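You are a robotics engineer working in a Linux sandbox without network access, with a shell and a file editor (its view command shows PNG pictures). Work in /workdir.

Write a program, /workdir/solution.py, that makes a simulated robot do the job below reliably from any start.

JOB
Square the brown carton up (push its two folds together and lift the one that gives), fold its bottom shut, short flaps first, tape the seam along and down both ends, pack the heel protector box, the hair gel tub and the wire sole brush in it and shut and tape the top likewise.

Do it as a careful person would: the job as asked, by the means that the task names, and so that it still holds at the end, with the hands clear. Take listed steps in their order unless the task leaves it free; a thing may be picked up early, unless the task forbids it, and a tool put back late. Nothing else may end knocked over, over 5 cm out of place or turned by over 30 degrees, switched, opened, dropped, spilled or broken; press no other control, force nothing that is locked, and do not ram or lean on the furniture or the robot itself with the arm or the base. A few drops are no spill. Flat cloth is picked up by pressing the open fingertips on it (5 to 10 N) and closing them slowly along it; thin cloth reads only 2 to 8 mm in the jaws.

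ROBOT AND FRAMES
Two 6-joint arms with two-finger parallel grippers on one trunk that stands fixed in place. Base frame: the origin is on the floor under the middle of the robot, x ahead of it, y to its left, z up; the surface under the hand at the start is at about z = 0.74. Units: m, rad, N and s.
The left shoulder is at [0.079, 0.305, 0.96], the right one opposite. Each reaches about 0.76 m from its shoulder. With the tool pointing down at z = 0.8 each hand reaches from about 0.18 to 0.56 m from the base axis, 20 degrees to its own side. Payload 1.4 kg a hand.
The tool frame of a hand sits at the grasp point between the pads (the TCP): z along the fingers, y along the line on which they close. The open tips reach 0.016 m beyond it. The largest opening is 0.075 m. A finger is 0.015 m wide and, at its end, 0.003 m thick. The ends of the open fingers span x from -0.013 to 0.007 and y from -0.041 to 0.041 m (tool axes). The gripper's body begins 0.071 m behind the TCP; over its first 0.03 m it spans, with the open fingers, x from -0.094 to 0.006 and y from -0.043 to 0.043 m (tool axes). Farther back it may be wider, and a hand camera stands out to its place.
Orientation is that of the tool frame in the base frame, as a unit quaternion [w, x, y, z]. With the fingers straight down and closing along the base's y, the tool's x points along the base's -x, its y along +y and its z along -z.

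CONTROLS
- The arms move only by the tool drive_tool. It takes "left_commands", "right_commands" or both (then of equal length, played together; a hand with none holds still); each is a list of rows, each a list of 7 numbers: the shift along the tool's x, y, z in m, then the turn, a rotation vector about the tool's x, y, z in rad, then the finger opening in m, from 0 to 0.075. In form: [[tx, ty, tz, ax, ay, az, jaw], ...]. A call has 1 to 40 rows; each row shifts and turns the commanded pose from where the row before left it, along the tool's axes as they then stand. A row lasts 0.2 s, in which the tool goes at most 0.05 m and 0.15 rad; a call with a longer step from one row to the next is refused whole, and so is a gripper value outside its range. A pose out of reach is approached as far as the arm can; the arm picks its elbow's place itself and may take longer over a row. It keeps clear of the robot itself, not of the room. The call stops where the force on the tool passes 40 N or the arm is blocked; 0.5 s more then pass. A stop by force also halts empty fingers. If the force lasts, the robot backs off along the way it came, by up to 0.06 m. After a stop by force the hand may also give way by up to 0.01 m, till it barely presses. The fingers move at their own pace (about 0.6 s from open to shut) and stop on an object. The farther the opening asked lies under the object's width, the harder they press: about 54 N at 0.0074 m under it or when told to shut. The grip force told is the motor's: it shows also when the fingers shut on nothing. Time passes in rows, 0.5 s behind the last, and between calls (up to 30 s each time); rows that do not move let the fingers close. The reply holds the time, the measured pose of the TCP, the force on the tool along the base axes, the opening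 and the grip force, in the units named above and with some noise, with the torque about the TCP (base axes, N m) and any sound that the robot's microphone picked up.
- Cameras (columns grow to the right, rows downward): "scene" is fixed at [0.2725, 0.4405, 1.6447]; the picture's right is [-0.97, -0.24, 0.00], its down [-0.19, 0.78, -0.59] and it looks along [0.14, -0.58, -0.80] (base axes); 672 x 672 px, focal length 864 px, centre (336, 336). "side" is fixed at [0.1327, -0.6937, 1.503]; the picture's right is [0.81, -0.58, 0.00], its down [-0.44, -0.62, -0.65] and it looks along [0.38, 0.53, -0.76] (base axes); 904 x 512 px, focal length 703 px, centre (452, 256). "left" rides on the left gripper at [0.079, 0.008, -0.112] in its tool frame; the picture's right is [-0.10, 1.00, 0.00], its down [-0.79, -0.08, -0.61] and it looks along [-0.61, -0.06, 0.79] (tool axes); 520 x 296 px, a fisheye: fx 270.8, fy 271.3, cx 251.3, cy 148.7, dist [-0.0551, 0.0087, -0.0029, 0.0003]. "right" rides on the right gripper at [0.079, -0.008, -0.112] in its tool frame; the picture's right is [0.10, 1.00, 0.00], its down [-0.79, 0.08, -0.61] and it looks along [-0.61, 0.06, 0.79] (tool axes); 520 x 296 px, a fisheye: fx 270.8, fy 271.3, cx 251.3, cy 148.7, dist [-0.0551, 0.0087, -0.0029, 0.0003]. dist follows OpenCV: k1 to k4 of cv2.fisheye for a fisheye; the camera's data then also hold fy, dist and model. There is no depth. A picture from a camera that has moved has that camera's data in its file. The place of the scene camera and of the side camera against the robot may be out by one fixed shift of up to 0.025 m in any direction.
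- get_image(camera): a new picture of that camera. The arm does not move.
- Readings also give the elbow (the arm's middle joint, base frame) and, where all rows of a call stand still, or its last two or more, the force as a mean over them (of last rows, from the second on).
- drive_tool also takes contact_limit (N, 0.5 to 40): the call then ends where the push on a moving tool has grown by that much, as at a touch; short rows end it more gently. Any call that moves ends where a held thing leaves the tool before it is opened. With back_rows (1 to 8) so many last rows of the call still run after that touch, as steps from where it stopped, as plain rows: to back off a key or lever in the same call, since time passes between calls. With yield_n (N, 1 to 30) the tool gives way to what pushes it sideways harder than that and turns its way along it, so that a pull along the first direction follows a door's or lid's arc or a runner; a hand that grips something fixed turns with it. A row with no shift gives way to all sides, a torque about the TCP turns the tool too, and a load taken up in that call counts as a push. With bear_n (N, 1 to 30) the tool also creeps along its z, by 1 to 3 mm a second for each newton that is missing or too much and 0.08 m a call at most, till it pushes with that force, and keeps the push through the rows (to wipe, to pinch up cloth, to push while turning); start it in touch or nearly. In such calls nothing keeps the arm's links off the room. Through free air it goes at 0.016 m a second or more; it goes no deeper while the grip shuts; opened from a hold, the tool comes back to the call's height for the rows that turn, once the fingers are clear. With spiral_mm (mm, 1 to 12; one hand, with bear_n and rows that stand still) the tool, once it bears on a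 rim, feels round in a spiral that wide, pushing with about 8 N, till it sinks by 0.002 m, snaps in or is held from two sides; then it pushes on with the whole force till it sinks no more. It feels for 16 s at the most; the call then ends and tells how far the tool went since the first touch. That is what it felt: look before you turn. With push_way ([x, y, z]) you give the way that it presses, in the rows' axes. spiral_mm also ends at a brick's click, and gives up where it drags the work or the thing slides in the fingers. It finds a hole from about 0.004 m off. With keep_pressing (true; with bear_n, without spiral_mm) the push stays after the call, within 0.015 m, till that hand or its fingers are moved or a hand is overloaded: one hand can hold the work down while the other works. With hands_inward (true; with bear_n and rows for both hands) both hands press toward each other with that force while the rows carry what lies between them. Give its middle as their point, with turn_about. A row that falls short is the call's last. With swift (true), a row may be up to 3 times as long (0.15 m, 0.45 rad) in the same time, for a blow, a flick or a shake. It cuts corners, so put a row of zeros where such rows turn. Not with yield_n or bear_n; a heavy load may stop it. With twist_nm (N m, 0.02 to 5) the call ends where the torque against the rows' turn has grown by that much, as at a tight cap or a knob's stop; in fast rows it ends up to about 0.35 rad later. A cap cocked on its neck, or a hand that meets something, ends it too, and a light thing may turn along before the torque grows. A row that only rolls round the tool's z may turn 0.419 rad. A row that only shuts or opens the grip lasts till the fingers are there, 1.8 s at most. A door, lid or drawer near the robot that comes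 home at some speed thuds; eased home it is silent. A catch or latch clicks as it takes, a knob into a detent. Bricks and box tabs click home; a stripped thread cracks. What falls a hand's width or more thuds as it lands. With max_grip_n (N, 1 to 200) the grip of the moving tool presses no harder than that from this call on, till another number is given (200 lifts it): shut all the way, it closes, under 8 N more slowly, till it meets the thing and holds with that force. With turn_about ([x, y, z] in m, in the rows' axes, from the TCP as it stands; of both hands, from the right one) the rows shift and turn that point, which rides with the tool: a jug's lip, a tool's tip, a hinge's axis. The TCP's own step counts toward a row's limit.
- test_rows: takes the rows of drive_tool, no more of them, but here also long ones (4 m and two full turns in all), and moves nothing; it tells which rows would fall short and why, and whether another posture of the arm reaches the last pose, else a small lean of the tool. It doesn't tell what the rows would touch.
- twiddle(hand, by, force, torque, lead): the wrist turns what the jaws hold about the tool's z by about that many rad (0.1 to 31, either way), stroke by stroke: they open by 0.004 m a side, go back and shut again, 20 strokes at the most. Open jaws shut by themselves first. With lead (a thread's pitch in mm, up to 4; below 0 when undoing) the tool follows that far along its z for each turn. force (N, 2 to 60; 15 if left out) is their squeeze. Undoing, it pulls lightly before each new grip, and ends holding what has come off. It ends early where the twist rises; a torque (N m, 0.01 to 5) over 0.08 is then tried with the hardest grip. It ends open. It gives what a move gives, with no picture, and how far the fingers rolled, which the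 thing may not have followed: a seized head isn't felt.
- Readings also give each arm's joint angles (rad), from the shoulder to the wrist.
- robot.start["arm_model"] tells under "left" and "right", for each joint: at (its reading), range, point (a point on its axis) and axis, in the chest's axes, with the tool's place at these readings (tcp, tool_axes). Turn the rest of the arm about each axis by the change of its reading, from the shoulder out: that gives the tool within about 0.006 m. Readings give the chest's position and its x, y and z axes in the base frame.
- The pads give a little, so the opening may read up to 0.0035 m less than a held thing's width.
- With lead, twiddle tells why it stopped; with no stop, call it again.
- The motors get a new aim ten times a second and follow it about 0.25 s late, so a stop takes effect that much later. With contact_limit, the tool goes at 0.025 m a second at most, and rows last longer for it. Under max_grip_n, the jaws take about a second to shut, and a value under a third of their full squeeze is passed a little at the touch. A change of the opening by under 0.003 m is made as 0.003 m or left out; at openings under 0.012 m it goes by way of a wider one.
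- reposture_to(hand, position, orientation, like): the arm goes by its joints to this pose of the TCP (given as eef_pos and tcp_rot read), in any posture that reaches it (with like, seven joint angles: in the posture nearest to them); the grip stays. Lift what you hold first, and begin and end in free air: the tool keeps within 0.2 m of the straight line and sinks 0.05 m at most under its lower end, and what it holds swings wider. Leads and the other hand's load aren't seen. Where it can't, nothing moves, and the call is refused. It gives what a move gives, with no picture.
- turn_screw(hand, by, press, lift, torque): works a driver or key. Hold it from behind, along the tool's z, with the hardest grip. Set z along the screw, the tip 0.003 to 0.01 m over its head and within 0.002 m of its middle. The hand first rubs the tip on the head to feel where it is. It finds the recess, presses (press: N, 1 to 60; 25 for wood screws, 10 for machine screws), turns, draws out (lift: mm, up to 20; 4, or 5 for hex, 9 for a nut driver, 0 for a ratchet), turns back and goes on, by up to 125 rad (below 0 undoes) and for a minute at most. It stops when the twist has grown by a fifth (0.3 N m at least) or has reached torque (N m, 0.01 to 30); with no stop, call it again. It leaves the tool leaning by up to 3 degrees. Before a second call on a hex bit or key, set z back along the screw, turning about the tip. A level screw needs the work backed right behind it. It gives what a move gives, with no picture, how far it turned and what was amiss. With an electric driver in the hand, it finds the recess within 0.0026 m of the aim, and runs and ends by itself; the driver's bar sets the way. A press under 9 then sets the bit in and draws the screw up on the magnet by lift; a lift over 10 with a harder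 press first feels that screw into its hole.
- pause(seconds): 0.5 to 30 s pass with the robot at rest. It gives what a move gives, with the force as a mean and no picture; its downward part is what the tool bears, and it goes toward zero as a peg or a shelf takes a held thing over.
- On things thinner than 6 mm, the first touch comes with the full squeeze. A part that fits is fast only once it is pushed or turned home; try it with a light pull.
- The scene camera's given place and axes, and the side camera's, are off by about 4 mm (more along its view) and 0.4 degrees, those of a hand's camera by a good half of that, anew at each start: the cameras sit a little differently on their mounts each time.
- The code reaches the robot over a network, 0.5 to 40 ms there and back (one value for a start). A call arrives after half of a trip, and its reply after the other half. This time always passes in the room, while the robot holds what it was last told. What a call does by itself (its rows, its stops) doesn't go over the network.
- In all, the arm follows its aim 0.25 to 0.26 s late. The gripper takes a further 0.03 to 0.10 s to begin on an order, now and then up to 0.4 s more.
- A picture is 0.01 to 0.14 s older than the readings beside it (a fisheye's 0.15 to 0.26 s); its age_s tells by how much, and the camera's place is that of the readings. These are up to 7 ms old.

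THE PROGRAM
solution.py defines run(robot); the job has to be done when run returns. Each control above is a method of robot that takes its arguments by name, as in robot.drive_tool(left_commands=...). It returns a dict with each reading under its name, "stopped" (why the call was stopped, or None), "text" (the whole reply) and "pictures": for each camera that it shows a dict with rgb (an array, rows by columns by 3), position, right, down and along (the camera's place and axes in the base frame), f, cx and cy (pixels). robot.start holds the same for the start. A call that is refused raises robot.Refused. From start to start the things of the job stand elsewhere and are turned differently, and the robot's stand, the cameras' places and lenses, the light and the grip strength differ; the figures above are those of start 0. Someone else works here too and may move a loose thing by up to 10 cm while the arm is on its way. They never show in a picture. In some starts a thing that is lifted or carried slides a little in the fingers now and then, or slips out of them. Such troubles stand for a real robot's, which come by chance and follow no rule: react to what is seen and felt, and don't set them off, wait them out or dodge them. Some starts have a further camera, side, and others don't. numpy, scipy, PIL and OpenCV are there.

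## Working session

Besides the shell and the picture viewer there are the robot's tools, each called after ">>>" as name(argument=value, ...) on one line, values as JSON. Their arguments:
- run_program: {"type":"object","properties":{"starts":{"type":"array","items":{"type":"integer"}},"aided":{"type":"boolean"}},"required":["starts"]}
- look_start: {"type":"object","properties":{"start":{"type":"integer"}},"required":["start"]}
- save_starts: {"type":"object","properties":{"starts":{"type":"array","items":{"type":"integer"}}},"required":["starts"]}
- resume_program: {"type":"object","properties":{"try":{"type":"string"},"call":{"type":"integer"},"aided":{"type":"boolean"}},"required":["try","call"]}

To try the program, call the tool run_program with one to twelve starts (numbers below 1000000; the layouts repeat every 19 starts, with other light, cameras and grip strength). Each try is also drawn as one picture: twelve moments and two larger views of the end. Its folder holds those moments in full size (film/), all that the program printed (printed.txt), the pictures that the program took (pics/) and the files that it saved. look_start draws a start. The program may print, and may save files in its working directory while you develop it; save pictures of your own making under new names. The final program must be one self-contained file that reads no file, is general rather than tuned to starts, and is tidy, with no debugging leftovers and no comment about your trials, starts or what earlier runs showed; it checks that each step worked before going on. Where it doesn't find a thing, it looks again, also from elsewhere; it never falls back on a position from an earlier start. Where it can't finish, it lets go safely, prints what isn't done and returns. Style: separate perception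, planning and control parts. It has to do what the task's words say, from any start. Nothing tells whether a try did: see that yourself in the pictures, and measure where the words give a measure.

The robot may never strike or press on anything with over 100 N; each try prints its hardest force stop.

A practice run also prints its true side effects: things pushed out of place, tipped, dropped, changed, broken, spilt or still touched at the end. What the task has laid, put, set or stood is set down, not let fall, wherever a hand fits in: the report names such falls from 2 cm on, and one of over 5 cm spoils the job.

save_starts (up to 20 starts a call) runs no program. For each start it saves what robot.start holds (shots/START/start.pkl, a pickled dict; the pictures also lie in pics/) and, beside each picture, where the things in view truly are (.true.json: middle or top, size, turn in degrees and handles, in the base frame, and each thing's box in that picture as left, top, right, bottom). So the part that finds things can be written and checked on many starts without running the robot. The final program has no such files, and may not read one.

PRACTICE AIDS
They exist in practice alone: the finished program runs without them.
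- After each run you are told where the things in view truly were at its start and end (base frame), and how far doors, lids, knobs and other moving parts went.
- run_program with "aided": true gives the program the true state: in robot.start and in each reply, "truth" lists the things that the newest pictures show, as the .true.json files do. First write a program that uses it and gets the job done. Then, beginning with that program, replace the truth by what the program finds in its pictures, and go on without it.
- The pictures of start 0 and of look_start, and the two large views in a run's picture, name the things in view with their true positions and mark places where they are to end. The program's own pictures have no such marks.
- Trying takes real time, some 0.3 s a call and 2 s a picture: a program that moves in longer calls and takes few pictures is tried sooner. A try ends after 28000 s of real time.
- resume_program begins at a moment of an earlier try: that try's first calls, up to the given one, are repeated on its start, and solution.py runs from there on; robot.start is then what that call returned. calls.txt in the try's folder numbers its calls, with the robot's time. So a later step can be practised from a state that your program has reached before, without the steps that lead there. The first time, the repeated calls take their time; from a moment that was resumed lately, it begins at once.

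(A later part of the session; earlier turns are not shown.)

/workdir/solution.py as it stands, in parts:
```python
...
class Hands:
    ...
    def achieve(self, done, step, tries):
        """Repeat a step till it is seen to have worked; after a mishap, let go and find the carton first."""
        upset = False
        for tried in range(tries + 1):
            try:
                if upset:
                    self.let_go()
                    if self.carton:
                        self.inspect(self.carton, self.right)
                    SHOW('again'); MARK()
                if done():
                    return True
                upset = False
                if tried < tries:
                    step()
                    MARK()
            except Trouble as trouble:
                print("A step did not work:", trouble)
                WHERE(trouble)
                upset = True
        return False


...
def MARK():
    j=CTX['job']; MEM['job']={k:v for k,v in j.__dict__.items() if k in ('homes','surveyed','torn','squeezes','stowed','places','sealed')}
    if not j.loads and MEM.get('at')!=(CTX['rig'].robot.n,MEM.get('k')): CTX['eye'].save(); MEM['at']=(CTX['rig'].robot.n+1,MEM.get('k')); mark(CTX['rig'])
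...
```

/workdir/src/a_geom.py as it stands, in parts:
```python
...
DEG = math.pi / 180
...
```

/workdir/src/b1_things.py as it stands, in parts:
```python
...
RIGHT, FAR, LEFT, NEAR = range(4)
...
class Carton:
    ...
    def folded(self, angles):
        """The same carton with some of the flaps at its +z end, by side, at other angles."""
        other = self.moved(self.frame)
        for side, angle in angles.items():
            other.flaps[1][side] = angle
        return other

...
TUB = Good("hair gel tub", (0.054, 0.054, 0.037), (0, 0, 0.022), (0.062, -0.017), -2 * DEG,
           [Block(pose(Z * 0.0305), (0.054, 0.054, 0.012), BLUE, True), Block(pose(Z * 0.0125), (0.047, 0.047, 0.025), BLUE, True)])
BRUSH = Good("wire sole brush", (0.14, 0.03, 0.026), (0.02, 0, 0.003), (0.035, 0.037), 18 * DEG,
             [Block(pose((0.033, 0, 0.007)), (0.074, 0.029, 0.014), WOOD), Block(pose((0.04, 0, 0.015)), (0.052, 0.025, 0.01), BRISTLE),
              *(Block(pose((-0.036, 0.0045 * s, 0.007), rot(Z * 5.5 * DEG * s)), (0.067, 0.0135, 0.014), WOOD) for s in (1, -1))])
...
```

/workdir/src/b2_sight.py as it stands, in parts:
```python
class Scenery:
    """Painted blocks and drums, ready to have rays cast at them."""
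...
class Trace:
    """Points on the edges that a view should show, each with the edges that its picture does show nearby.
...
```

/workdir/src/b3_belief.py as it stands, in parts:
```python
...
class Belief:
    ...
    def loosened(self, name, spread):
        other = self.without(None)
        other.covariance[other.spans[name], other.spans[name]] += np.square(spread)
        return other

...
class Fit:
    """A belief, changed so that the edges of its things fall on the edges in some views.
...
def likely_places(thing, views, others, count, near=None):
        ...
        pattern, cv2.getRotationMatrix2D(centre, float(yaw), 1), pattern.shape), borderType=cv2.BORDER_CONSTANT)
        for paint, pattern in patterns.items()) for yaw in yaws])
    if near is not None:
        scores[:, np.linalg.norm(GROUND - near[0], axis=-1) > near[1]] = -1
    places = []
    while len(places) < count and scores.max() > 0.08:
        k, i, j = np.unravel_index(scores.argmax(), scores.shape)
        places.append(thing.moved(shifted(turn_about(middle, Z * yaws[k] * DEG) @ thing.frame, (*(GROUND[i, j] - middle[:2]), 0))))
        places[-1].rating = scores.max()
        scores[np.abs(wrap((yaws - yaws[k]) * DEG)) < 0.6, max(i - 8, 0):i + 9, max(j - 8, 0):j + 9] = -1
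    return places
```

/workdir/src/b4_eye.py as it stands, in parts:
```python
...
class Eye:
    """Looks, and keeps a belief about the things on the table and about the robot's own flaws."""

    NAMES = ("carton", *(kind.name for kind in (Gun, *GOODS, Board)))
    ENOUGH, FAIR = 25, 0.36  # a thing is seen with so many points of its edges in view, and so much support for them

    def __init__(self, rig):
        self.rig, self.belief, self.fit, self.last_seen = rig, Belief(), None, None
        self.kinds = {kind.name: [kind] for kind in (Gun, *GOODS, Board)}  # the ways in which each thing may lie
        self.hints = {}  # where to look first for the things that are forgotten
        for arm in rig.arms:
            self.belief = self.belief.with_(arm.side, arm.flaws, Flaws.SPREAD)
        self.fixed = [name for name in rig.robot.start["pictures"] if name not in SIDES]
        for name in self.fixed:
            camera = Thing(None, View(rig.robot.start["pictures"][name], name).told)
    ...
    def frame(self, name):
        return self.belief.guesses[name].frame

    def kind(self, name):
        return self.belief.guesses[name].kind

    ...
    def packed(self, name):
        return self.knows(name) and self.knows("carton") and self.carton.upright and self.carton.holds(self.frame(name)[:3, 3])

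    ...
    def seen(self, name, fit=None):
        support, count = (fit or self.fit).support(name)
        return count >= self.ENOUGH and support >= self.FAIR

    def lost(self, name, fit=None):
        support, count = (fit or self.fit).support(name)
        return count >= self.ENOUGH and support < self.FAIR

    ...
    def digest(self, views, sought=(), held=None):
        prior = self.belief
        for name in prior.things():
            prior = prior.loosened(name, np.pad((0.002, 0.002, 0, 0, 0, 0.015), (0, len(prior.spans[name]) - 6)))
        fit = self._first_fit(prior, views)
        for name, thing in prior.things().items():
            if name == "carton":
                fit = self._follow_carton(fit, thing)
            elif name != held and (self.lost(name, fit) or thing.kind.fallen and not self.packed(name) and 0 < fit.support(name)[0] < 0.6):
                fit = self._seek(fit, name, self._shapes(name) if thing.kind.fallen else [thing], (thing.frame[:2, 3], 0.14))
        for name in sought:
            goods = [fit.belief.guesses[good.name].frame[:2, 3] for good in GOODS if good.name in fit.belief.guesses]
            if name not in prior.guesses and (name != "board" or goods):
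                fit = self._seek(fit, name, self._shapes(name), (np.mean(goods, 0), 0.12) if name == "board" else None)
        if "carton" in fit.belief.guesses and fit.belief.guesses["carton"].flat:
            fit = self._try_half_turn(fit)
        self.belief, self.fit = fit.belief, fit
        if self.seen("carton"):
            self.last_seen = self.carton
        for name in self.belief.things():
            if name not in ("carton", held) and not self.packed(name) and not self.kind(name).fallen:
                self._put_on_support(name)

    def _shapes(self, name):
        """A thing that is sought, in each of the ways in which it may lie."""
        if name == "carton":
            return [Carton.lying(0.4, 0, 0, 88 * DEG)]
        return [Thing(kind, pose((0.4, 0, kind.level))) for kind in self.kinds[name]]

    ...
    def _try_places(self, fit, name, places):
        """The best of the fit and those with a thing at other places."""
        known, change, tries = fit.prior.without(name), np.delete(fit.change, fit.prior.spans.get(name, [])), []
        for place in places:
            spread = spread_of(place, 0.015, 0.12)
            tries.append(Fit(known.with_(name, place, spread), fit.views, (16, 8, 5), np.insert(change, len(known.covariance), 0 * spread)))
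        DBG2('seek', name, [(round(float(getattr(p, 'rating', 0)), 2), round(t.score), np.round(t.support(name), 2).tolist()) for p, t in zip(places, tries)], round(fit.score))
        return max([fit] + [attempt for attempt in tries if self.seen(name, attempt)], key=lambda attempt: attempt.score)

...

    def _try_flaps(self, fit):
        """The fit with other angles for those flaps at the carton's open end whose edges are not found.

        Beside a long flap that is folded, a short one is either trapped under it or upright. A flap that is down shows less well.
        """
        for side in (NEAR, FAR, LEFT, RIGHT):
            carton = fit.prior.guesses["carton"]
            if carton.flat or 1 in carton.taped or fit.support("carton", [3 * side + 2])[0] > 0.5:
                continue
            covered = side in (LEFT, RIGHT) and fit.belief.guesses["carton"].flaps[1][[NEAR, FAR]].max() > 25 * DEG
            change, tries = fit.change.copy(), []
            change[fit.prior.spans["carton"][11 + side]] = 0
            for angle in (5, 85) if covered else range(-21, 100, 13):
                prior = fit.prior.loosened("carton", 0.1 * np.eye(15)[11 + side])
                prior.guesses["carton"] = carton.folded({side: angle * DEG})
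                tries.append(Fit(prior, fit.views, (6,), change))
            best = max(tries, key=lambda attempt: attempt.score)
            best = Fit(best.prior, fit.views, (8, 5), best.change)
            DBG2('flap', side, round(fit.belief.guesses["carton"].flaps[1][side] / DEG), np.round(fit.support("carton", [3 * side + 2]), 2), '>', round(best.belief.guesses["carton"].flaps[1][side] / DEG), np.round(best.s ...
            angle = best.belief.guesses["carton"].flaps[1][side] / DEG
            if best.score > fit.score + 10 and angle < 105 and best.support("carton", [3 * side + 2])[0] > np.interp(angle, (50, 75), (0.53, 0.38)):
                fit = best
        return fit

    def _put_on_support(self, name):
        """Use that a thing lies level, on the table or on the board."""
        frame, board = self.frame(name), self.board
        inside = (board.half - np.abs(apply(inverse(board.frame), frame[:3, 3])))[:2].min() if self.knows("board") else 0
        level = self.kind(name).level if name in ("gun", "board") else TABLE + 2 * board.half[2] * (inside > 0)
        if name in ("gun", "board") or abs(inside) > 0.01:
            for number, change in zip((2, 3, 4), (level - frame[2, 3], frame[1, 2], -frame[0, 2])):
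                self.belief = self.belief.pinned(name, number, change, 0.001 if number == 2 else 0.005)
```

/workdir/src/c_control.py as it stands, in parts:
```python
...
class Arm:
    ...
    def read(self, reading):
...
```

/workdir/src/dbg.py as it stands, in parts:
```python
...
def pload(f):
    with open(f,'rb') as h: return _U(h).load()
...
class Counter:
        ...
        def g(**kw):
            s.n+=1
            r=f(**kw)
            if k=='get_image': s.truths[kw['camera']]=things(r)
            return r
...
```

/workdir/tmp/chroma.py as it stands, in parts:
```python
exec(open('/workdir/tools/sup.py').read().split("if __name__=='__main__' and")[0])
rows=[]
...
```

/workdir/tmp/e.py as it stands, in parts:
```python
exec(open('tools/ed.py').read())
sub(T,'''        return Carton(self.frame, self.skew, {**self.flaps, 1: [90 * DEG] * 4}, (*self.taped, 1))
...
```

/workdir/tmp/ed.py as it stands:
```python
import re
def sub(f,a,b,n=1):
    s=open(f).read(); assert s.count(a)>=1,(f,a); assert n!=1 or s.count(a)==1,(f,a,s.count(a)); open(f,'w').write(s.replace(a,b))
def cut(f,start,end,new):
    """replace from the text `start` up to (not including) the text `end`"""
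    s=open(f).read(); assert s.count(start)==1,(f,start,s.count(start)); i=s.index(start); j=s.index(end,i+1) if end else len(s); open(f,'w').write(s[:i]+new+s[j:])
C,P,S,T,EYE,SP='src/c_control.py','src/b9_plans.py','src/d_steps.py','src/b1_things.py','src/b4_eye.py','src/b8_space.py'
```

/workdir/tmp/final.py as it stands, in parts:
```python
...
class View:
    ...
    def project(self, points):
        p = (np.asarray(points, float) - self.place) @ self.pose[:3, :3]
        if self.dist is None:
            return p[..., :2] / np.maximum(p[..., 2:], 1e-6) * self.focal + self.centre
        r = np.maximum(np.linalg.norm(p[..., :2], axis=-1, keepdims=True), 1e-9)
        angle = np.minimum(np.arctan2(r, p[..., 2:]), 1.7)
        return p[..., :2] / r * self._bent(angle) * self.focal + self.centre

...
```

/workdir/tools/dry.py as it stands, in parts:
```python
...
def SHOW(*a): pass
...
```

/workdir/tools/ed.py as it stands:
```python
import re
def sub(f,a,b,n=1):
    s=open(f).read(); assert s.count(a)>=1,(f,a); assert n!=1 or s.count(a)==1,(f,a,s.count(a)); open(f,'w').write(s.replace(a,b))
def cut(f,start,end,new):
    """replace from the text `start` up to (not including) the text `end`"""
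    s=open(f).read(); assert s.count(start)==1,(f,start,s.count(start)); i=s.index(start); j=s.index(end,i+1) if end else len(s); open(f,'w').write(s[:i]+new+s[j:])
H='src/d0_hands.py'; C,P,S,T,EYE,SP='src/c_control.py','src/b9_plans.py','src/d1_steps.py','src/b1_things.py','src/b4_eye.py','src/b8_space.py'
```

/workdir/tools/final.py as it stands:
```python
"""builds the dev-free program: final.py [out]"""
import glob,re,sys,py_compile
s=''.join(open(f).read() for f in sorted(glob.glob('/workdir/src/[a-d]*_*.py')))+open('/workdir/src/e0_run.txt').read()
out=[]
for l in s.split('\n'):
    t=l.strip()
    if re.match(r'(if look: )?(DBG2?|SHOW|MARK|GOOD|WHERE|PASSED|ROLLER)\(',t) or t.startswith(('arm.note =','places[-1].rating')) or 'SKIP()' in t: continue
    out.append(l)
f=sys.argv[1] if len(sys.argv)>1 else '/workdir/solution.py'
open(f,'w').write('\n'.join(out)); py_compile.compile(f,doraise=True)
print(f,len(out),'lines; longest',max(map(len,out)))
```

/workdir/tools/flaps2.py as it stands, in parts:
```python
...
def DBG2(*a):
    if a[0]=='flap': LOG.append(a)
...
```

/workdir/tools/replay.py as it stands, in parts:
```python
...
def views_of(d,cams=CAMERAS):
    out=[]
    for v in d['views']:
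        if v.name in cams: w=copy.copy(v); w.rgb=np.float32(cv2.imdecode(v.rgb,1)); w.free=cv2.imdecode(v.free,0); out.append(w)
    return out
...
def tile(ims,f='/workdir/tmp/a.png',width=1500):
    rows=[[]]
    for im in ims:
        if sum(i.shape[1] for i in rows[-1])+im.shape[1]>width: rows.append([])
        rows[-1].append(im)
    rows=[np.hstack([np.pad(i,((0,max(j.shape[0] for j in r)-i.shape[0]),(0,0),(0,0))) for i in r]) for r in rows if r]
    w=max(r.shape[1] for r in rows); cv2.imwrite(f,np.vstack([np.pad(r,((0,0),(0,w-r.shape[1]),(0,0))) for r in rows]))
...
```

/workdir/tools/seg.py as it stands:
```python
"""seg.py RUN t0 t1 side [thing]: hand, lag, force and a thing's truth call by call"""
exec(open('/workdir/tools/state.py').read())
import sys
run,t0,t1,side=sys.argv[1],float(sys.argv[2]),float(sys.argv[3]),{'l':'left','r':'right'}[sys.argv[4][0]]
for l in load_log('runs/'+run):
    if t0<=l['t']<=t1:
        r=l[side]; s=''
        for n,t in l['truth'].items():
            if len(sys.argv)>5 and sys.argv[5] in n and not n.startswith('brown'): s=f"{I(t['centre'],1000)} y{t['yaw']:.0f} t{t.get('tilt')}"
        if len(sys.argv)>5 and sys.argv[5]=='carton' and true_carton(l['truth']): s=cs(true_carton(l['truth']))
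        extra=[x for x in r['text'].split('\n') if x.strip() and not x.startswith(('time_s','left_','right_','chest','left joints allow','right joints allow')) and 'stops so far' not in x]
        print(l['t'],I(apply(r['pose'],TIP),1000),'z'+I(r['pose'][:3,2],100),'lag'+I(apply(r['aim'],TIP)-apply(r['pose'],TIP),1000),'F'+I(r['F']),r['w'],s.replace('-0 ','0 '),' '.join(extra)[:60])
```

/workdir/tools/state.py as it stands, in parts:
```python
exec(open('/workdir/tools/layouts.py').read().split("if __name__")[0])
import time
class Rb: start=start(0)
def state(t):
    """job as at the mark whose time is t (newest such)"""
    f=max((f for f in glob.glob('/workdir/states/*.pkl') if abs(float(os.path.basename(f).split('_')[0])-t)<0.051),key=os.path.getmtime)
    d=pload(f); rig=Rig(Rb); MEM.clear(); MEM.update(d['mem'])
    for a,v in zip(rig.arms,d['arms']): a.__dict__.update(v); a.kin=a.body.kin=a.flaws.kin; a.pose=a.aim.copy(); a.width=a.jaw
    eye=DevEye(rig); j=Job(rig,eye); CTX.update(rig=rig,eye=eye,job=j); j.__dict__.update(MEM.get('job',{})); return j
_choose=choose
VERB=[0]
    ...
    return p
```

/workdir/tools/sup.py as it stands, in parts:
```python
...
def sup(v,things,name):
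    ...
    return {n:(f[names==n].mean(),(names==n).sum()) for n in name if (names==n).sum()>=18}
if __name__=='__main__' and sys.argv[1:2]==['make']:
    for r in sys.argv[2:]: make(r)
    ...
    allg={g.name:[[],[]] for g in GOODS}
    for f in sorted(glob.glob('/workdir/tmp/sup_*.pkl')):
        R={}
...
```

```bash
cd /workdir && cat > tmp/worst.py <<'E'
exec(open('/workdir/tools/sup.py').read().split("if __name__=='__main__' and")[0])
W=[]
for f in sorted(glob.glob('/workdir/tmp/sup_*.pkl')):
    for d in pload(f):
        for v in views_of(d):
            for n,(s,c) in sup(v,d['things'],d['ok']).items():
                if s<0.42: W.append((s,c,n,v,d,f[-6:-4]))
W.sort(key=lambda w:w[0]); ims=[]; seen=set()
for s,c,n,v,d,f in W:
    if (f,n,v.name) in seen: continue
    seen.add((f,n,v.name))
    blocks=[];names=[]
    for k,t in d['things'].items(): blocks+=t.blocks(); names+=[k]*len(t.blocks())
    t=Trace(v,Scenery(blocks),5); g=(t.weights*np.exp(-0.5*t.offsets**2/1.44)).sum(1); m=np.array(names)[t.owners]==n
    mid=v.project(d['things'][n].frame[:3,3]+Z*0.015); k=3
    M=np.array([[k,0,120-k*mid[0]],[0,k,120-k*mid[1]]]); im=cv2.warpAffine(v.rgb[:,:,::-1].astype(np.uint8).copy(),M,(240,240))
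    for q,h in zip(t.pixels[m],g[m]): cv2.circle(im,tuple(np.int32(M@[*q,1])),1,(0,255,0) if h>0.25 else (0,0,255),-1)
    cv2.putText(im,f"{f} {v.name} {s:.2f} {c}",(2,12),0,0.45,(0,255,255)); ims.append(im)
tile(ims[:15],width=1200)
E
python3 tmp/worst.py
```

```text
(no output)
```

View /workdir/tmp/a.png

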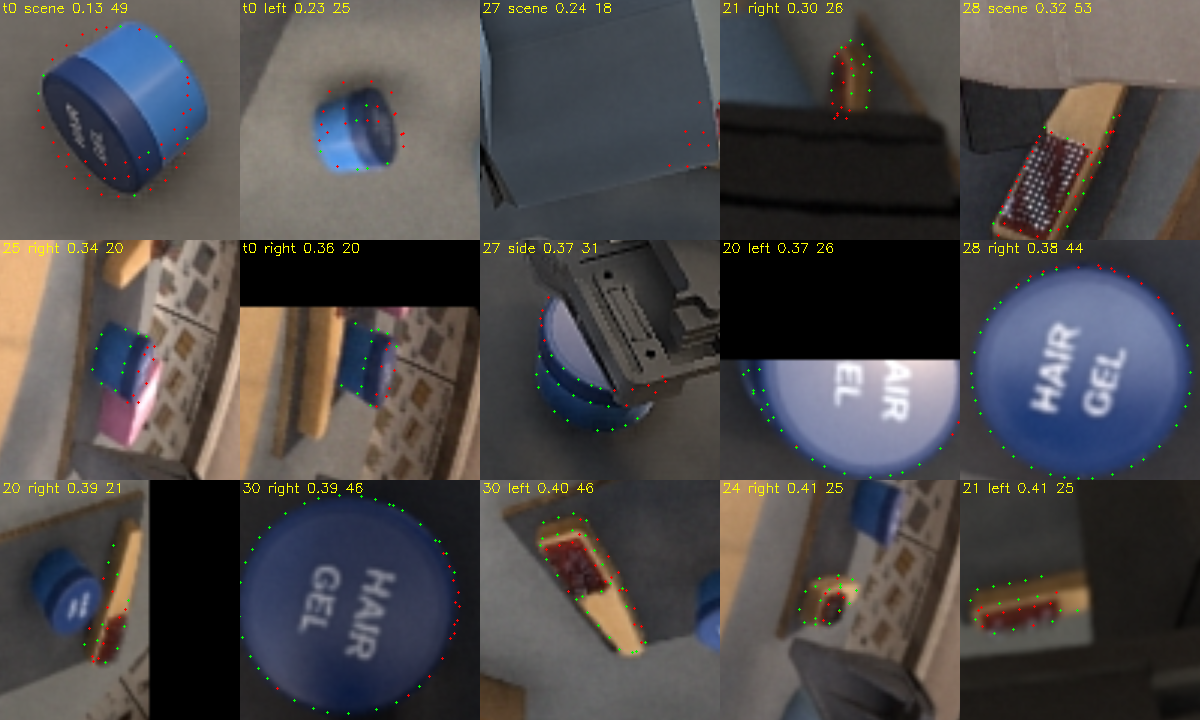

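```bash
cd /workdir && python3 - <<'E'
exec(open('tools/ed.py').read())
sub(EYE,'''    ENOUGH, FAIR = 25, 0.36  # a thing is seen with so many points of its edges in view, and so much support for them
''','''    ENOUGH, FAIR = 25, 0.36  # a thing is seen with so many points of its edges in view, and so much support for them
    FAINT = {TUB.name: 0.26, BRUSH.name: 0.26}  # what is glossy or rounded is only missed with less support than this
''')
sub(EYE,"return count >= self.ENOUGH and support < self.FAIR","return count >= self.ENOUGH and support < self.FAINT.get(name, self.FAIR)")
sub(EYE,'''            elif name != held and (self.lost(name, fit) or thing.kind.fallen and not self.packed(name) and 0 < fit.support(name)[0] < 0.6):
''','''            elif name != held and self._doubted(name, fit):
''')
sub(EYE,'''    def _shapes(self, name):''','''    def _doubted(self, name, fit):
        """Whether a thing is in view but shows so poorly that it may lie elsewhere, or after a fall in another way."""
        support, count = fit.support(name)
        return count >= self.ENOUGH and support < (0.6 if self.kind(name).fallen and not self.packed(name) else 0.45)

    def _shapes(self, name):''')
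E
python3 tools/replay.py 100_start30 615 628 -v -c | cut -c1-400
```

```text
    seek hair gel tub [(0.47, 404, [0.5, 46.0]), (0.46, 401, [0.47, 46.0]), (0.46, 401, [0.49, 42.0]), (0.46, 401, [0.47, 45.0])] 390
615 reach  brush(-1 -1 0)0[0.54 116] board(0 0 0)0[0.84 156] box(0 -2 -2)-1[0.00 0] C(-2 -2 -1)1 sk0 (-3 -1 5 1)[0.66 407] tub(1 0 0)0[0.50 46] 0.7s
628 view  tub(1 0 0)0[0.64 92] brush(0 0 0)0[0.62 180] board(0 0 0)0[0.76 228] box(0 -1 -2)-1[0.89 17] C(-2 0 0)1 sk0 (-2 -1 102 1)[0.62 1119] 0.2s
```

View /workdir/tmp/a.png

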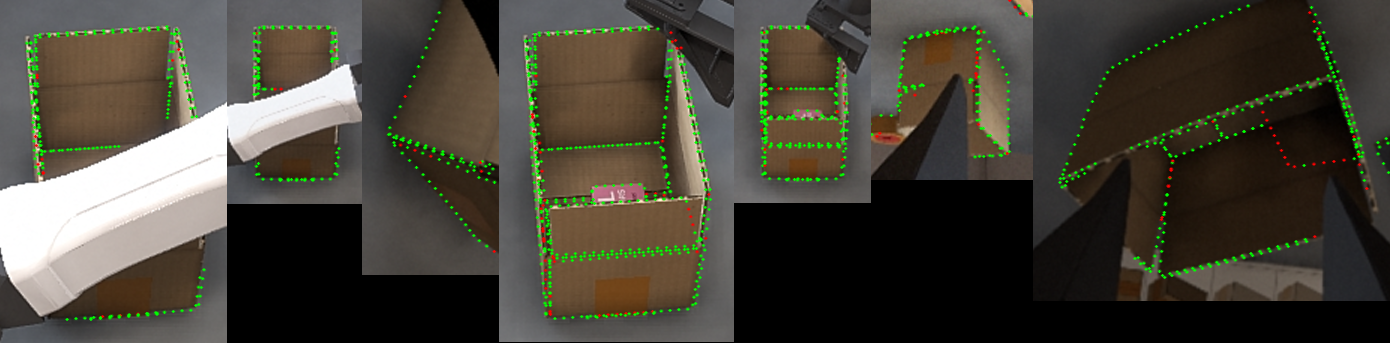

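```bash
cd /workdir && cat tools/flaps.py tools/flaps2.py
```

```text
"""flap errors over the recorded looks: flaps.py RUN..."""
exec(open('/workdir/tools/replay.py').read().split("if __name__")[0])
for run in sys.argv[1:]:
    E=[]; t0=time.time()
    for d in sights(run):
        p=d['prior']
        if 'carton' not in p.guesses or p.guesses['carton'].flat or 1 in p.guesses['carton'].taped: continue
        for k in p.spans['carton'][11:]:
            if p.covariance[k,k]>0.25**2: p.covariance[k,k]=0.12**2
        eye=redo(d); T,e=carton_error(eye.carton,d['truth'])
        if T is None: continue
        E.append(np.abs(e[5:]).max())
        if E[-1]>9: print(run,round(d['t']),d['step'][:3],'exp',I(p.guesses['carton'].flaps[1]/DEG),'true',I(T.flaps[1]/DEG),'err',I(e[5:]))
    print(run,len(E),'median',np.median(E).round(1),round(time.time()-t0),'s')
"""are wrong expectations about a flap put right? flaps2.py RUN..."""
exec(open('/workdir/tools/replay.py').read().split("if __name__")[0])
LOG=[]
def DBG2(*a):
    if a[0]=='flap': LOG.append(a)
for run in sys.argv[1:]:
    for d in sights(run):
        p=d['prior']; st=d['step']
        if 'carton' not in p.guesses or p.guesses['carton'].flat or 1 in p.guesses['carton'].taped or not p.guesses['carton'].upright: continue
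        T=carton_error(p.guesses['carton'],d['truth'])[0]
        if T is None: continue
        if p.covariance[p.spans['carton'][11],p.spans['carton'][11]]<0.07**2: continue
        a=T.flaps[1]/DEG; c=p.guesses['carton']
        if 'crease_left_flap' in st and st[0]=='view': wrong=[{LEFT:15}]
        elif 'fold_right_flap' in st and st[0]=='view': wrong=[{RIGHT:10},{NEAR:0}]
        elif 'fold_long_flap' in st and st[0]=='view': wrong=[{FAR:0}]
        elif 'clamp' in st and st[0]=='glance': wrong=[{FAR:38,NEAR:38}]
        elif 'carry' in st and st[0]=='view' and a.max()<10: wrong=[{LEFT:85},{NEAR:38,RIGHT:85}]
        else: continue
        if 'fold_long_flap' in st and st[0]=='view': wrong.append(dict.fromkeys(range(4),90))
        for w in wrong:
            e=c.folded({k:v*DEG for k,v in w.items()}); LOG.clear()
            eye=redo(d,[x for x in CAMERAS if x!='side'],p.with_('carton',e,spread_of(e,0.015,0.12))); err=carton_error(eye.carton,d['truth'])[1][5:]
            print(run[4:],round(d['t']),'exp',I(e.flaps[1]/DEG),'true',I(a),'OK' if np.abs(err).max()<10 else 'ERR'+I(err),' '.join(f"{x[1]}:{x[3][0]:.2f}>{x[5]},{x[6][0]:.2f},{x[7]}" for x in LOG if x[1] in w),flush=True)
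```

```bash
cd /workdir && python3 - <<'E'
exec(open('tools/ed.py').read())
cut(EYE,"    def _try_flaps(self, fit):","    def _put_on_support",'''    def _try_flaps(self, fit):
        """The fit with other angles for the flaps at the carton's open end, where these show better.

        A flap whose edges are found is only tried upright, and so is a short one beside a long one that is folded, unless
        it is trapped under that. A flap that is down shows less well.
        """
        for side in (NEAR, FAR, LEFT, RIGHT):
            carton, angles = fit.prior.guesses["carton"], fit.belief.guesses["carton"].flaps[1] / DEG
            if fit.support("carton", [3 * side + 2])[0] > 0.5:
                others = [5] * int(angles[side] > 60)
            else:
                others = (5, 85) if side in (LEFT, RIGHT) and angles[[NEAR, FAR]].max() > 25 else range(-21, 100, 13)
            if carton.flat or 1 in carton.taped or not others:
                continue
            change, tries = fit.change.copy(), []
            change[fit.prior.spans["carton"][11 + side]] = 0
            for angle in others:
                prior = fit.prior.loosened("carton", 0.1 * np.eye(15)[11 + side])
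                prior.guesses["carton"] = carton.folded({side: angle * DEG})
                tries.append(Fit(prior, fit.views, (6,), change))
            best = max(tries, key=lambda attempt: attempt.score)
            best = Fit(best.prior, fit.views, (8, 5), best.change)
            DBG2('flap', side, round(fit.belief.guesses["carton"].flaps[1][side] / DEG), np.round(fit.support("carton", [3 * side + 2]), 2), '>', round(best.belief.guesses["carton"].flaps[1][side] / DEG), np.round(best.support("carton", [3 * side + 2]), 2), round(best.score - fit.score))
            angle, (support, count) = best.belief.guesses["carton"].flaps[1][side] / DEG, best.support("carton", [3 * side + 2])
            if best.score > fit.score + 10 and angle < 105 and count >= self.ENOUGH and support > np.interp(angle, (50, 75), (0.53, 0.38)):
                fit = best
        return fit

''')
E
(python3 tools/flaps.py 100_start30 100_start24 100_start27 > tmp/f1.txt 2>&1 & python3 tools/flaps.py 100_start28 100_start29 >tmp/f2.txt 2>&1; python3 tools/flaps2.py 100_start28 100_start30 >> tmp/f2.txt 2>&1; wait); cat tmp/f1.txt; grep -v " OK " tmp/f2.txt | cut -c1-200; grep -c " OK " tmp/f2.txt
```

```text
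100_start30 638 ['reach', 'take', 'pack'] exp (-2 -2 103 1) true (0 -2 1 0) err (-2 -1 101 -0)
100_start30 32 median 1.7 63 s
100_start24 43 median 1.0 94 s
100_start27 46 median 0.8 94 s
100_start28 48 median 1.2 123 s
100_start29 510 ['reach', 'take', 'relay'] exp (-1 -0 1 -0) true (-0 -0 1 0) err (-2 1 11 -2)
100_start29 527 ['put', 'relay', 'pack'] exp (-2 1 12 -1) true (-0 -0 1 0) err (-2 1 12 -2)
100_start29 47 median 1.4 88 s
start28 202 exp (15 2 15 -0) true (18 1 95 0) ERR(0 -1 1 20) 2:0.33>96,0.55,33
start28 349 exp (90 38 90 38) true (90 90 92 90) ERR(0 -38 -8 -32) 3:0.33>58,0.31,-2 1:0.44>47,0.39,-1
start28 866 exp (90 38 90 38) true (89 86 92 86) ERR(2 -35 -4 -40) 3:0.19>59,0.19,-2 1:0.43>33,0.37,3
start30 142 exp (85 -1 0 38) true (0 1 0 0) ERR(106 -1 0 -1) 3:0.30>-1,0.67,55 0:0.38>46,0.42,-7
start30 292 exp (90 38 90 38) true (90 90 90 90) ERR(-8 -43 -3 -42) 3:0.24>58,0.30,-7 1:0.36>50,0.43,-3
23
```

```bash
cd /workdir && python3 tools/seg.py 100_start27 76 93 l carton | cut -c1-230; sed -n 1,12p runs/100_start27/dev.txt | cut -c1-200; echo; sed -n 14,30p runs/100_start28/dev.txt | cut -c1-200
```

```text
77.3 (338 290 1028) z(35 -44 -83) lag(-0 1 0) F(4 2 3) 0.075 c(423 -256 746) yaw-98 z(99 -15 1) sk-88 +(0 0 0 1) -(0 0 0 0) 
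79.0 (337 290 1028) z(35 -44 -83) lag(-0 1 0) F(2 0 0) 0.075 c(423 -256 746) yaw-98 z(99 -15 -0) sk-88 +(0 0 0 1) -(0 0 0 0) 
83.7 (338 291 1028) z(35 -44 -83) lag(-0 0 0) F(2 -0 1) 0.075 c(423 -256 746) yaw-98 z(99 -15 -1) sk-88 +(0 0 0 1) -(0 0 0 0) 
87.0 (450 -72 784) z(3 -55 -84) lag(1 -1 -2) F(-2 2 1) 0.0 c(423 -256 746) yaw-98 z(99 -15 -0) sk-88 +(0 0 0 1) -(0 0 0 0) 
87.8 (450 -72 782) z(3 -55 -84) lag(1 -0 -0) F(-3 1 0) 0.0 c(423 -256 746) yaw-98 z(99 -15 -0) sk-88 +(0 0 0 1) -(0 0 0 0) 
90.6 (446 -67 740) z(2 -52 -85) lag(5 -6 2) F(-4 4 5) 0.0 c(423 -256 746) yaw-98 z(99 -15 -0) sk-88 +(0 0 0 1) -(0 0 0 0) 
  EYE@7 C(13 8 0)1 sk0 (0 0 0 0)[0.75 585]
<t33.1 c32> Done: finding the things
took gun 0.0218
<t52.0 c53> Done: laying the tape gun ready
slide to c(425 -259 746) yaw-99 z(-99 16 0) sk88 +(0 -0 -1 -0) -(0 0 -0 0)
[slid] c(423 -256 746) yaw-98 z(-99 15 0) sk88 +(0 0 0 0)
<t81.5 c76> A step did not work: stopped in row 4 (left hand): the force on the tool passed its limit at 40 N (the readings are from after the stop); the commanded pose is now the measured one
   @t91.9 square_up>squeeze>_logged>follow 
[again] c(423 -254 746) yaw-99 z(-99 15 0) sk88 +(0 0 0 0)
<t109.0 c102> [squared] c(436 -190 809) yaw-99 z(-99 16 0) sk5 +(0 0 0 0)
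<t148.7 c141> Done: squaring the carton up
place (440 -210 -56)

[square] c(439 -204 854) yaw-56  sk-1 +(-2 1 -23 0)
[turned] c(438 -205 854) yaw-57  sk-1 +(41 1 -23 0)
[braced] c(438 -206 854) yaw-57  sk-1 +(41 1 -10 0)
  <row 1 (left hand): the held thing left the tool>[pinched 0.0325] c(434 -195 856) yaw-52 z(-2 1 100) sk-2 +(14 1 153 0)
[creased] c(431 -208 854) yaw-53  sk3 +(18 1 95 0)
<t203.5 c189> [trapped] c(424 -206 854) yaw-52  sk3 +(81 1 92 37)
<t245.8 c228>    @t245.8 shut>fold_long_flap>take_long_flap>reach>approach the hands cannot get there
nudge left (2, 0.048100000000000004, np.float64(0.015)) c(430 -218 853) yaw-56 z(-0 0 100) sk3 +(80 1 93 36) -(0 -0 -0 1)
[nudged] c(428 -211 854) yaw-54  sk3 +(81 1 92 37)
<t269.6 c246> [rolled] c(430 -219 854) yaw-54  sk0 +(84 38 92 29)
<t290.9 c264> [rolled] c(433 -217 854) yaw-53  sk2 +(87 36 92 38)
<t315.3 c284> took gun 0.0218
[clamp] c(433 -217 854) yaw-53  sk1 +(90 90 92 90)
  EYE@360 gun(2 -2 -3)81[0.37 319]
held ('(-1 1 -1)', '(-0 -0 0)')
felt (-0 -0 6)
felt (0 0 -3)
```

```bash
cd /workdir && python3 - <<'E'
exec(open('tools/ed.py').read())
sub('src/b3_belief.py',"        places[-1].rating = scores.max()\n","")
sub(EYE,"[(round(float(getattr(p, 'rating', 0)), 2), round(t.score), np.round(t.support(name), 2).tolist()) for p, t in zip(places, tries)]","[(round(t.score), np.round(t.support(name), 2).tolist()) for t in tries]")
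sub(H,"                    SHOW('again'); MARK()\n","                    SHOW('again')\n                    MARK()\n")
E
python3 tools/final.py && grep -nE "DBG|SHOW|MARK|GOOD\(|WHERE|\.note =|SKIP|PASSED" solution.py; python3 -m pyflakes solution.py 2>&1 | head; head -40 solution.py; cat tools/dry.py | head -30
```

```text
/workdir/solution.py 2759 lines; longest 153
python3.13: No module named pyflakes
import copy
import math
import re
from functools import partial

import cv2
import numpy as np
from scipy import linalg, ndimage
from scipy.spatial.transform import Rotation

# =============================================================================
# Geometry
# =============================================================================

X, Y, Z = np.eye(3)
DEG = math.pi / 180


def vec(*v):
    return np.array(v, float)


def unit(v):
    v = np.asarray(v, float)
    return v / np.linalg.norm(v, axis=-1, keepdims=True)


def wrap(a):
    return (a + math.pi) % (2 * math.pi) - math.pi


def rot(turn):
    """The matrix of a rotation vector, or a stack of them."""
    turn = np.asarray(turn, float)
    if turn.ndim == 1:
        return cv2.Rodrigues(turn)[0]
    return Rotation.from_rotvec(turn.reshape(-1, 3)).as_matrix().reshape(*turn.shape, 3)


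def rotvec(R):
"""dry run of the steps with ideal outcomes and random flaws: python3 tools/dry.py 0 4 ... (start = layout + 19*seed)"""
exec(open('/workdir/tools/state.py').read())
import sys,traceback
GUNS={1:(0.40,-0.48,-8),2:(0.55,-0.449,14),4:(0.459,-0.564,-11),7:(0.41,-0.55,0),8:(0.5,-0.5,-20),9:(0.48,-0.53,8),10:(0.55,-0.65,3),11:(0.55,-0.6,-10),12:(0.57,-0.595,7),13:(0.55,-0.54,0),14:(0.4,-0.45,-12),15:(0.53,-0.5,10)}
class Mock:
    Refused=KeyError; n=0; t=0.0
    def __init__(s,i): s.start=start(i)
    def reply(s): s.n+=1; return dict(s.start,stopped=None,text='heard: snap',time_s=s.t)
    def drive_tool(s,**k):
        for h in ('left_commands','right_commands'):
            if h in k:
                r=np.array(k[h]); assert 1<=len(r)<=40 and np.linalg.norm(r[:,:3],axis=1).max()<=0.05 and np.linalg.norm(r[:,3:6],axis=1).max()<=0.15,(h,np.linalg.norm(r[:,:3],axis=1).max(),np.linalg.norm(r[:,3:6],axis=1).max())
        s.t+=0.5+0.2*len(r); return s.reply()
    def pause(s,**k): return s.reply()
    def reposture_to(s,**k): return s.reply()
NEAREST={}
def ideal(self,*a,**k):
    for arm,p in a[0].items():
        m=min(arm.flaws.nominal.margin(arm.loaded(*(x if isinstance(x,tuple) else (x,NO_FORCE)))) for x in p)
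        if m<0.01: print('!!MARGIN',arm.side,round(m,3),traceback.extract_stack()[-3].name,end=' ')
        if CTX['eye'].clutter:
            d=Obstacles(CTX['eye'].clutter).distances(arm.body.balls(arm.kin.joints(np.array([x[0] if isinstance(x,tuple) else x for x in p])),arm.held())).min()
            if d<NEAREST.get('d',9): NEAREST.update(d=round(d,3),at=[f.name for f in traceback.extract_stack()[-5:-2]])
    r=_follow(self,*a,**k)
    for x in self.arms: x.pose=x.aim.copy(); x.q=x.kin.joints(x.aim); x.width=max(x.jaw,CTX.get('girth',0.0036))
    return r
Rig.follow=ideal
Rig.note=lambda self,r: setattr(self,'reply',r) or setattr(self,'sounds',['snap'] if any(f.name=='cut_tape' for f in traceback.extract_stack()) else []) or r
class Ideal(Eye):
    def __init__(s,rig,i):
```

>>> run_program(starts=[32])

```text
start 32: the program ran to its end; ended at 778 s after 526 calls; force stops 0; side effects: none; picture: runs/101_start32/film.png
truly, at the start (base frame, m): brown carton middle [0.476, -0.146, 0.742], turned -74.0 degrees; heel protector box middle [0.394, 0.05, 0.764], turned -67.0 degrees; brown carton inside top [0.436, -0.157, 0.808], turned -74.0 degrees; hair gel tub middle [0.442, 0.137, 0.766], turned -70.0 degrees; wire sole brush middle [0.53, 0.126, 0.761], turned -73.0 degrees; goods board middle [0.453, 0.098, 0.744], turned -70.0 degrees; brown carton left bottom flap middle [0.392, -0.133, 0.748], turned to 0.0 degrees (shut 90.0, open 0.0); brown carton front bottom flap middle [0.398, -0.168, 0.742], turned to 0.0 degrees (shut 90.0, open 0.0); brown carton left wall middle [0.467, -0.112, 0.748], turned to 2.0 degrees (shut 90.0, open 0.0); brown carton back bottom flap middle [0.433, -0.293, 0.75], turned to 0.0 degrees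 (shut 90.0, open 0.0); brown carton right bottom flap middle [0.446, -0.326, 0.744], turned to -0.0 degrees (shut 90.0, open 0.0); brown carton back wall middle [0.511, -0.271, 0.75], turned to 178.0 degrees (shut 90.0, open 0.0); brown carton left top flap middle [0.541, -0.091, 0.748], turned to 0.0 degrees (shut 90.0, open 0.0); brown carton front top flap middle [0.555, -0.124, 0.742], turned to 0.0 degrees (shut 90.0, open 0.0); brown carton right wall middle [0.521, -0.305, 0.744], turned to 2.0 degrees (shut 90.0, open 0.0); brown carton back top flap middle [0.59, -0.249, 0.75], turned to 0.0 degrees (shut 90.0, open 0.0)
truly, at the end (base frame, m): brown carton middle [0.406, -0.216, 0.875], turned -97.0 degrees; heel protector box middle [0.394, 0.05, 0.764], turned -67.0 degrees; hair gel tub middle [0.442, 0.137, 0.766], turned -70.0 degrees; wire sole brush middle [0.53, 0.126, 0.761], turned -73.0 degrees; red tape gun middle [0.39, -0.655, 0.769], turned 25.0 degrees; brown carton right top flap middle [0.317, -0.308, 0.809], turned to -0.0 degrees (shut 90.0, open 0.0); brown carton right wall middle [0.394, -0.317, 0.808], turned to 89.7 degrees (shut 90.0, open 0.0); brown carton front top flap middle [0.325, -0.206, 0.875], turned to 0.5 degrees (shut 90.0, open 0.0); goods board middle [0.453, 0.098, 0.744], turned -70.0 degrees; brown carton front bottom flap middle [0.454, -0.222, 0.842], turned to 90.0 degrees (shut 90.0, open 0.0); brown carton back top flap middle [0.325, -0.207, 0.742], turned to 1.0 degrees (shut 90.0, open 0.0); brown carton back bottom flap middle [0.454, -0.222, 0.775], turned to 90.0 degrees (shut 90.0, open 0.0); brown carton back wall middle [0.406, -0.217, 0.742], turned to 90.3 degrees (shut 90.0, open 0.0)
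truly, parts that move: brown carton left bottom flap turns from 90 (shut) to 0 (open) degrees: 0 at the start, -25 to 153.3 on the way, 89.7 at the end; brown carton front bottom flap turns from 90 (shut) to 0 (open) degrees: 0 at the start, -0.5 to 90.4 on the way, 90 at the end; brown carton left wall turns from 90 (shut) to 0 (open) degrees: 2 at the start, 2 to 135 on the way, 89.7 at the end; brown carton back bottom flap turns from 90 (shut) to 0 (open) degrees: 0 at the start, -10.3 to 90.3 on the way, 90 at the end; brown carton right bottom flap turns from 90 (shut) to 0 (open) degrees: -0 at the start, -0.1 to 100.2 on the way, 89.7 at the end; brown carton back wall turns from 90 (shut) to 0 (open) degrees: 178 at the start, 45 to 178 on the way, 90.3 at the end; brown carton left top flap turns from 90 (shut) to 0 (open) degrees: 0 at the start, 0 to 0 on the way, 0 at the end; brown carton front top flap turns from 90 (shut) to 0 (open) degrees: 0 at the start, -1.6 to 4 on the way, 0.5 at the end
Done: finding the things
Done: laying the tape gun ready
Done: squaring the carton up
Done: shutting and taping the bottom
A step did not work: no hand can carry the carton on
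A step did not work: no hand can carry the carton on
A step did not work: no hand can carry the carton on
A step did not work: no hand can carry the carton on
A step did not work: no hand can carry the carton on
A step did not work: no hand can carry the carton on
A step did not work: no hand can carry the carton on
A step did not work: no hand can carry the carton on
A step did not work: no hand can carry the carton on
A step did not work: no hand can carry the carton on
A step did not work: no hand can carry the carton on
Not done: turning the carton over; packing the heel protector box; packing the hair gel tub; packing the wire sole brush; shutting and taping the top; putting the tape gun back
```

```bash
cd /workdir && sed -n 30,200p tools/dry.py; cat tools/layouts.py | head -30; sed -n 268,342p src/b9_plans.py
```

```text
    def __init__(s,rig,i):
        Eye.__init__(s,rig); s.th=th=truth(i%19)
        if 'red tape gun' not in th: x,y,a=GUNS[i%19]; th['red tape gun']=dict(centre=vec(x,y,0.769),yaw=a,size=[.3,.13,.058])
        s.expect(true_sheet(th) if 'brown carton' in th else Carton.lying(0.37,-0.06,-108*DEG,88*DEG))
        for n in NAMES:
            if NAMES[n] in th: Eye.set_down(s,s.kinds[n][0],true_frame(th,n))
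        s.clutter=true_blocks(th,False,NAMES.values())
        rng=np.random.default_rng(i)
        for a in rig.arms:
            if i>=19: a.calibrate(a.flaws.nudged(Flaws.SPREAD*rng.normal(0,0.9,19)))
    def look(s,*a,**k): pass
    def seen(s,*a): return True
    def tint(s,f): return 0.7
    def lost(s,*a): return False
    def set_down(s,kind,goal): name=kind.name; Eye.set_down(s,kind,goal); print('' if name=='gun' or s.packed(name) else '[relay '+name[:4]+']',end='')
    def see_held(s,name,arm,hold): return hold
def SHOW(*a): pass
_take=Hands.take
def take(s,arm,kind,plan):
    CTX['girth']=kind.girth; p=_take(s,arm,kind,plan); CTX.pop('girth'); return p
Hands.take=take
def bear(s,arm,look=False):
    l=s.loads[arm]; arm.carry(placed(l.hold,l.kind.balls),l.kind.weight,apply(l.hold,l.kind.heavy_at)); return l
Hands.bear=bear
_print=print
def print(*a,**k):
    if a[0]!='Done:': _print(*a,**k)
REC=MARK=GOOD=ROLLER=DBG=SHOW
if __name__=='__main__':
  for i in map(int,sys.argv[1:]):
    r=Mock(i%19); rig=Rig(r); eye=Ideal(rig,i); MEM.clear(); j=Job(rig,eye); CTX.update(rig=rig,eye=eye,job=j,woes=0,most=3); t0=time.time(); NEAREST.clear()
    print(i,*[I((a.flaws.numbers[3:6])/DEG) for a in rig.arms],end=' ')
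    try: print(j.do(),r.n,'calls',round(r.t),'s; cpu',round(time.time()-t0),NEAREST if NEAREST.get('d',1)<0.02 else '')
    except Trouble as e: print('TROUBLE',e,[f.name for f in traceback.extract_tb(e.__traceback__)][2:])
    except SystemExit: print('GIVEN UP')
    except KeyError as e: print('missing',e)
exec(open('/workdir/tools/lib.py').read())
import glob
def truth(i):
    th={}
    for f in sorted(glob.glob(f'/workdir/shots/{i}/pics/*.true.json')):
        d=json.load(open(f)); d=d.get('things',d) if isinstance(d,dict) else d
        th.update({t['name']:t for t in d})
    return th
if __name__=='__main__':
    S=300; tiles=[]
    for i in range(19):
        th=truth(i); im=np.full((230,400,3),255,np.uint8)
        px=lambda p:(int(150-p[1]*S+0),int(225-(p[0]-0.2)*S))
        def rect(c,s,yaw,col):
            R=rot(Z*yaw*DEG)[:2,:2]; P=[px(np.array(c[:2])+R@(np.array(k)*s[:2]/2)) for k in ((1,1),(1,-1),(-1,-1),(-1,1))]
            cv2.polylines(im,[np.array(P)],True,col,1,cv2.LINE_AA)
        for x in (0.25,0.4,0.6): cv2.line(im,px((x,0.5)),px((x,-0.9)),(220,220,220))
        for y in (0.3,0,-0.3): cv2.line(im,px((0.2,y)),px((0.9,y)),(220,220,220))
        for n,t in th.items():
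            if n=='brown carton':
                F=flat_frame(th); rect(apply(F,[0.065,0,0]),np.array([0.33,0.228]),t['yaw'],(0,90,160)); cv2.circle(im,px(apply(F,[0,-0.08,0])),3,(0,90,160),-1)
            elif not n.startswith('brown') and 'size' in t: rect(t['centre'],np.array(t['size']),t['yaw'],(0,0,200) if 'gun' in n else (0,0,0))
        cv2.putText(im,str(i),(4,16),0,0.6,(0,0,0),1); cv2.rectangle(im,(0,0),(399,229),(0,0,0)); tiles.append(im)
        if i<2: print([(n,t.get('size')) for n,t in th.items() if not n.startswith('brown')])
    tiles.append(tiles[0]*0)
    cv2.imwrite('/workdir/tmp/a.png',np.vstack([np.hstack(tiles[k:k+4]) for k in range(0,20,4)]))
    pushes = [(side, share * carton.span(side), distance) for side in (LEFT, NEAR, RIGHT)
              for share in (-0.37, -0.15, 0.15, 0.37) for distance in np.arange(0.015, 0.11, 0.015)]
    rated = sorted((amiss(pushed(carton, *push).frame, goal), push) for push in pushes)
    return [push for left_over, push in rated if left_over < amiss(carton.frame, goal)]


def plan_nudge(arm, carton, side, aside, distance, blocks, claim):
    """A path for a fingertip that gives such a push."""
    states = [pushed(carton, side, aside, d) for d in np.linspace(0, distance, 5)]
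    if not passes(carton, [state.frame for state in states], blocks):
        return None
    moments = [(states[0], 0.025), (states[0], 0.012), *((state, 0) for state in states), (states[-1], 0.025)]
    stages = [Stage(touching(apply(state.wall(side), (aside, Carton.CARD + off, -0.01)), state.wall(side)[:3, 1], TURNS),
                    around(blocks, state, [(side, 0)], claim)) for state, off in moments]
    return choose(arm, stages, SHUT, 1 + TURNS[:, :, 2] @ states[2].wall(side)[:3, 1], 0.004)


def plan_clasp(left, right, carton, goal, blocks):
    """Paths for two hands that clasp the standing carton by its end walls and lay it on its far side.

    Only the pads grip the card, so each hand is open across a near corner, with the end of its outer pad on the wall.
    The carton is turned only part way in the air, and then rolled on over its edge.
    """
    edge = vec(0, Carton.WIDTH / 2 + Carton.CARD, -Carton.HINGE[1] - Carton.FLAP)
    landing = [shifted(goal @ turn_about(edge, X * a * DEG), -Z * 0.004) for a in (28, 19, 10, 0)]
    turning = [blend(carton.frame, landing[0], s) for s in np.linspace(0, 1, 6)]
    places = [carton.frame, *(shifted(T, Z * (TABLE + 0.018 - apply(T, edge)[2])) for T in turning), *landing]
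    if not passes(carton, places, blocks):
        return None
    moments = [(places[0], 0.018, 0), (places[0], 0, 0), *((T, 0, 9) for T in places), (places[-1], 0, 0), (goal, 0.018, 0)]
    spin, sign, first, last, cant = (a.reshape(-1, 1) for a in np.meshgrid(
        np.arange(0, 360, 10) * DEG, (1, -1), *[np.array([28, 40, 52]) * DEG] * 2, np.arange(-16, 17, 8) * DEG))
    pad = TIP - sign * Y * OPEN / 2 - np.sign(cant) * X * 0.007
    paths = {}
    for arm, side, out in ((left, LEFT, -X), (right, RIGHT, X)):
        stages = []
        for i, (T, off, push) in enumerate(moments):
            slant = sign * (last + (first - last) * np.interp(i, (3, 8), (1, 0)))
            turns = moments[min(i, 9)][0][:3, :3] @ rot(spin * out) @ axes(-out, Z) @ rot(slant * X) @ rot(cant * Y)
            spot = apply(T, out * (Carton.LENGTH / 2 + Carton.CARD + off) + vec(0, -0.037, 0.008))
            stages.append(Stage(pose(spot - (turns @ pad[..., None])[..., 0], turns),
                                around(blocks, carton.moved(T), [(side, 0)]), -T[:3, :3] @ out * push))
        paths[arm] = choose(arm, stages, OPEN, (np.abs(cant) + 0.3 * np.abs(first - last))[:, 0], 0.004)
        if paths[arm] is None:
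            return None
    return paths


# =============================================================================
# Planning: shutting the flaps
# =============================================================================

SHORTS_IN = {LEFT: 90 * DEG, RIGHT: 90 * DEG}
BRACING = 42 * DEG  # from this angle on a short flap keeps the sleeve square
CREASE_JAW = 0.064


def plan_roll(arm, carton, side, blocks):
    """A path for fingers that pinch a long flap at its left end, turn it in about its hinge and let it come back.

    They point nearly along the hinge, or the broad side of the hand would meet the opposite flap.
    """
    along = np.sign(carton.flap(side, 1)[:3, 0] @ carton.frame[:3, 0])
    slants = np.arange(65, 111, 2.5) * DEG
    inward = np.outer(np.sin(slants), X * along) - np.outer(np.cos(slants), Z)
    pinch = pose((-along * 0.083, Carton.CARD / 2, 0.044), np.concatenate([axes(inward, Y), axes(inward, -Y)]))
    back = pinch @ pose(-Z * 0.05)
    first = carton.flaps[1][side]
    moments = [(first, back, 0), (first, pinch, 0), (min(first, 0), pinch, 5)]
    moments += [(a, pinch, 7) for a in np.linspace(0, 82 * DEG, 6)[1:]]
    moments += [(66 * DEG, pinch, 4), (42 * DEG, pinch, 0), (42 * DEG, back, 0)]
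    stages = []
    for angle, grip, push in moments:
        state = carton.folded({**SHORTS_IN, side: angle})
        solid = [panel for key, panel in state.panels().items() if key not in ((side, 1), (side, 0), (LEFT, 1), (LEFT, 0))]
```

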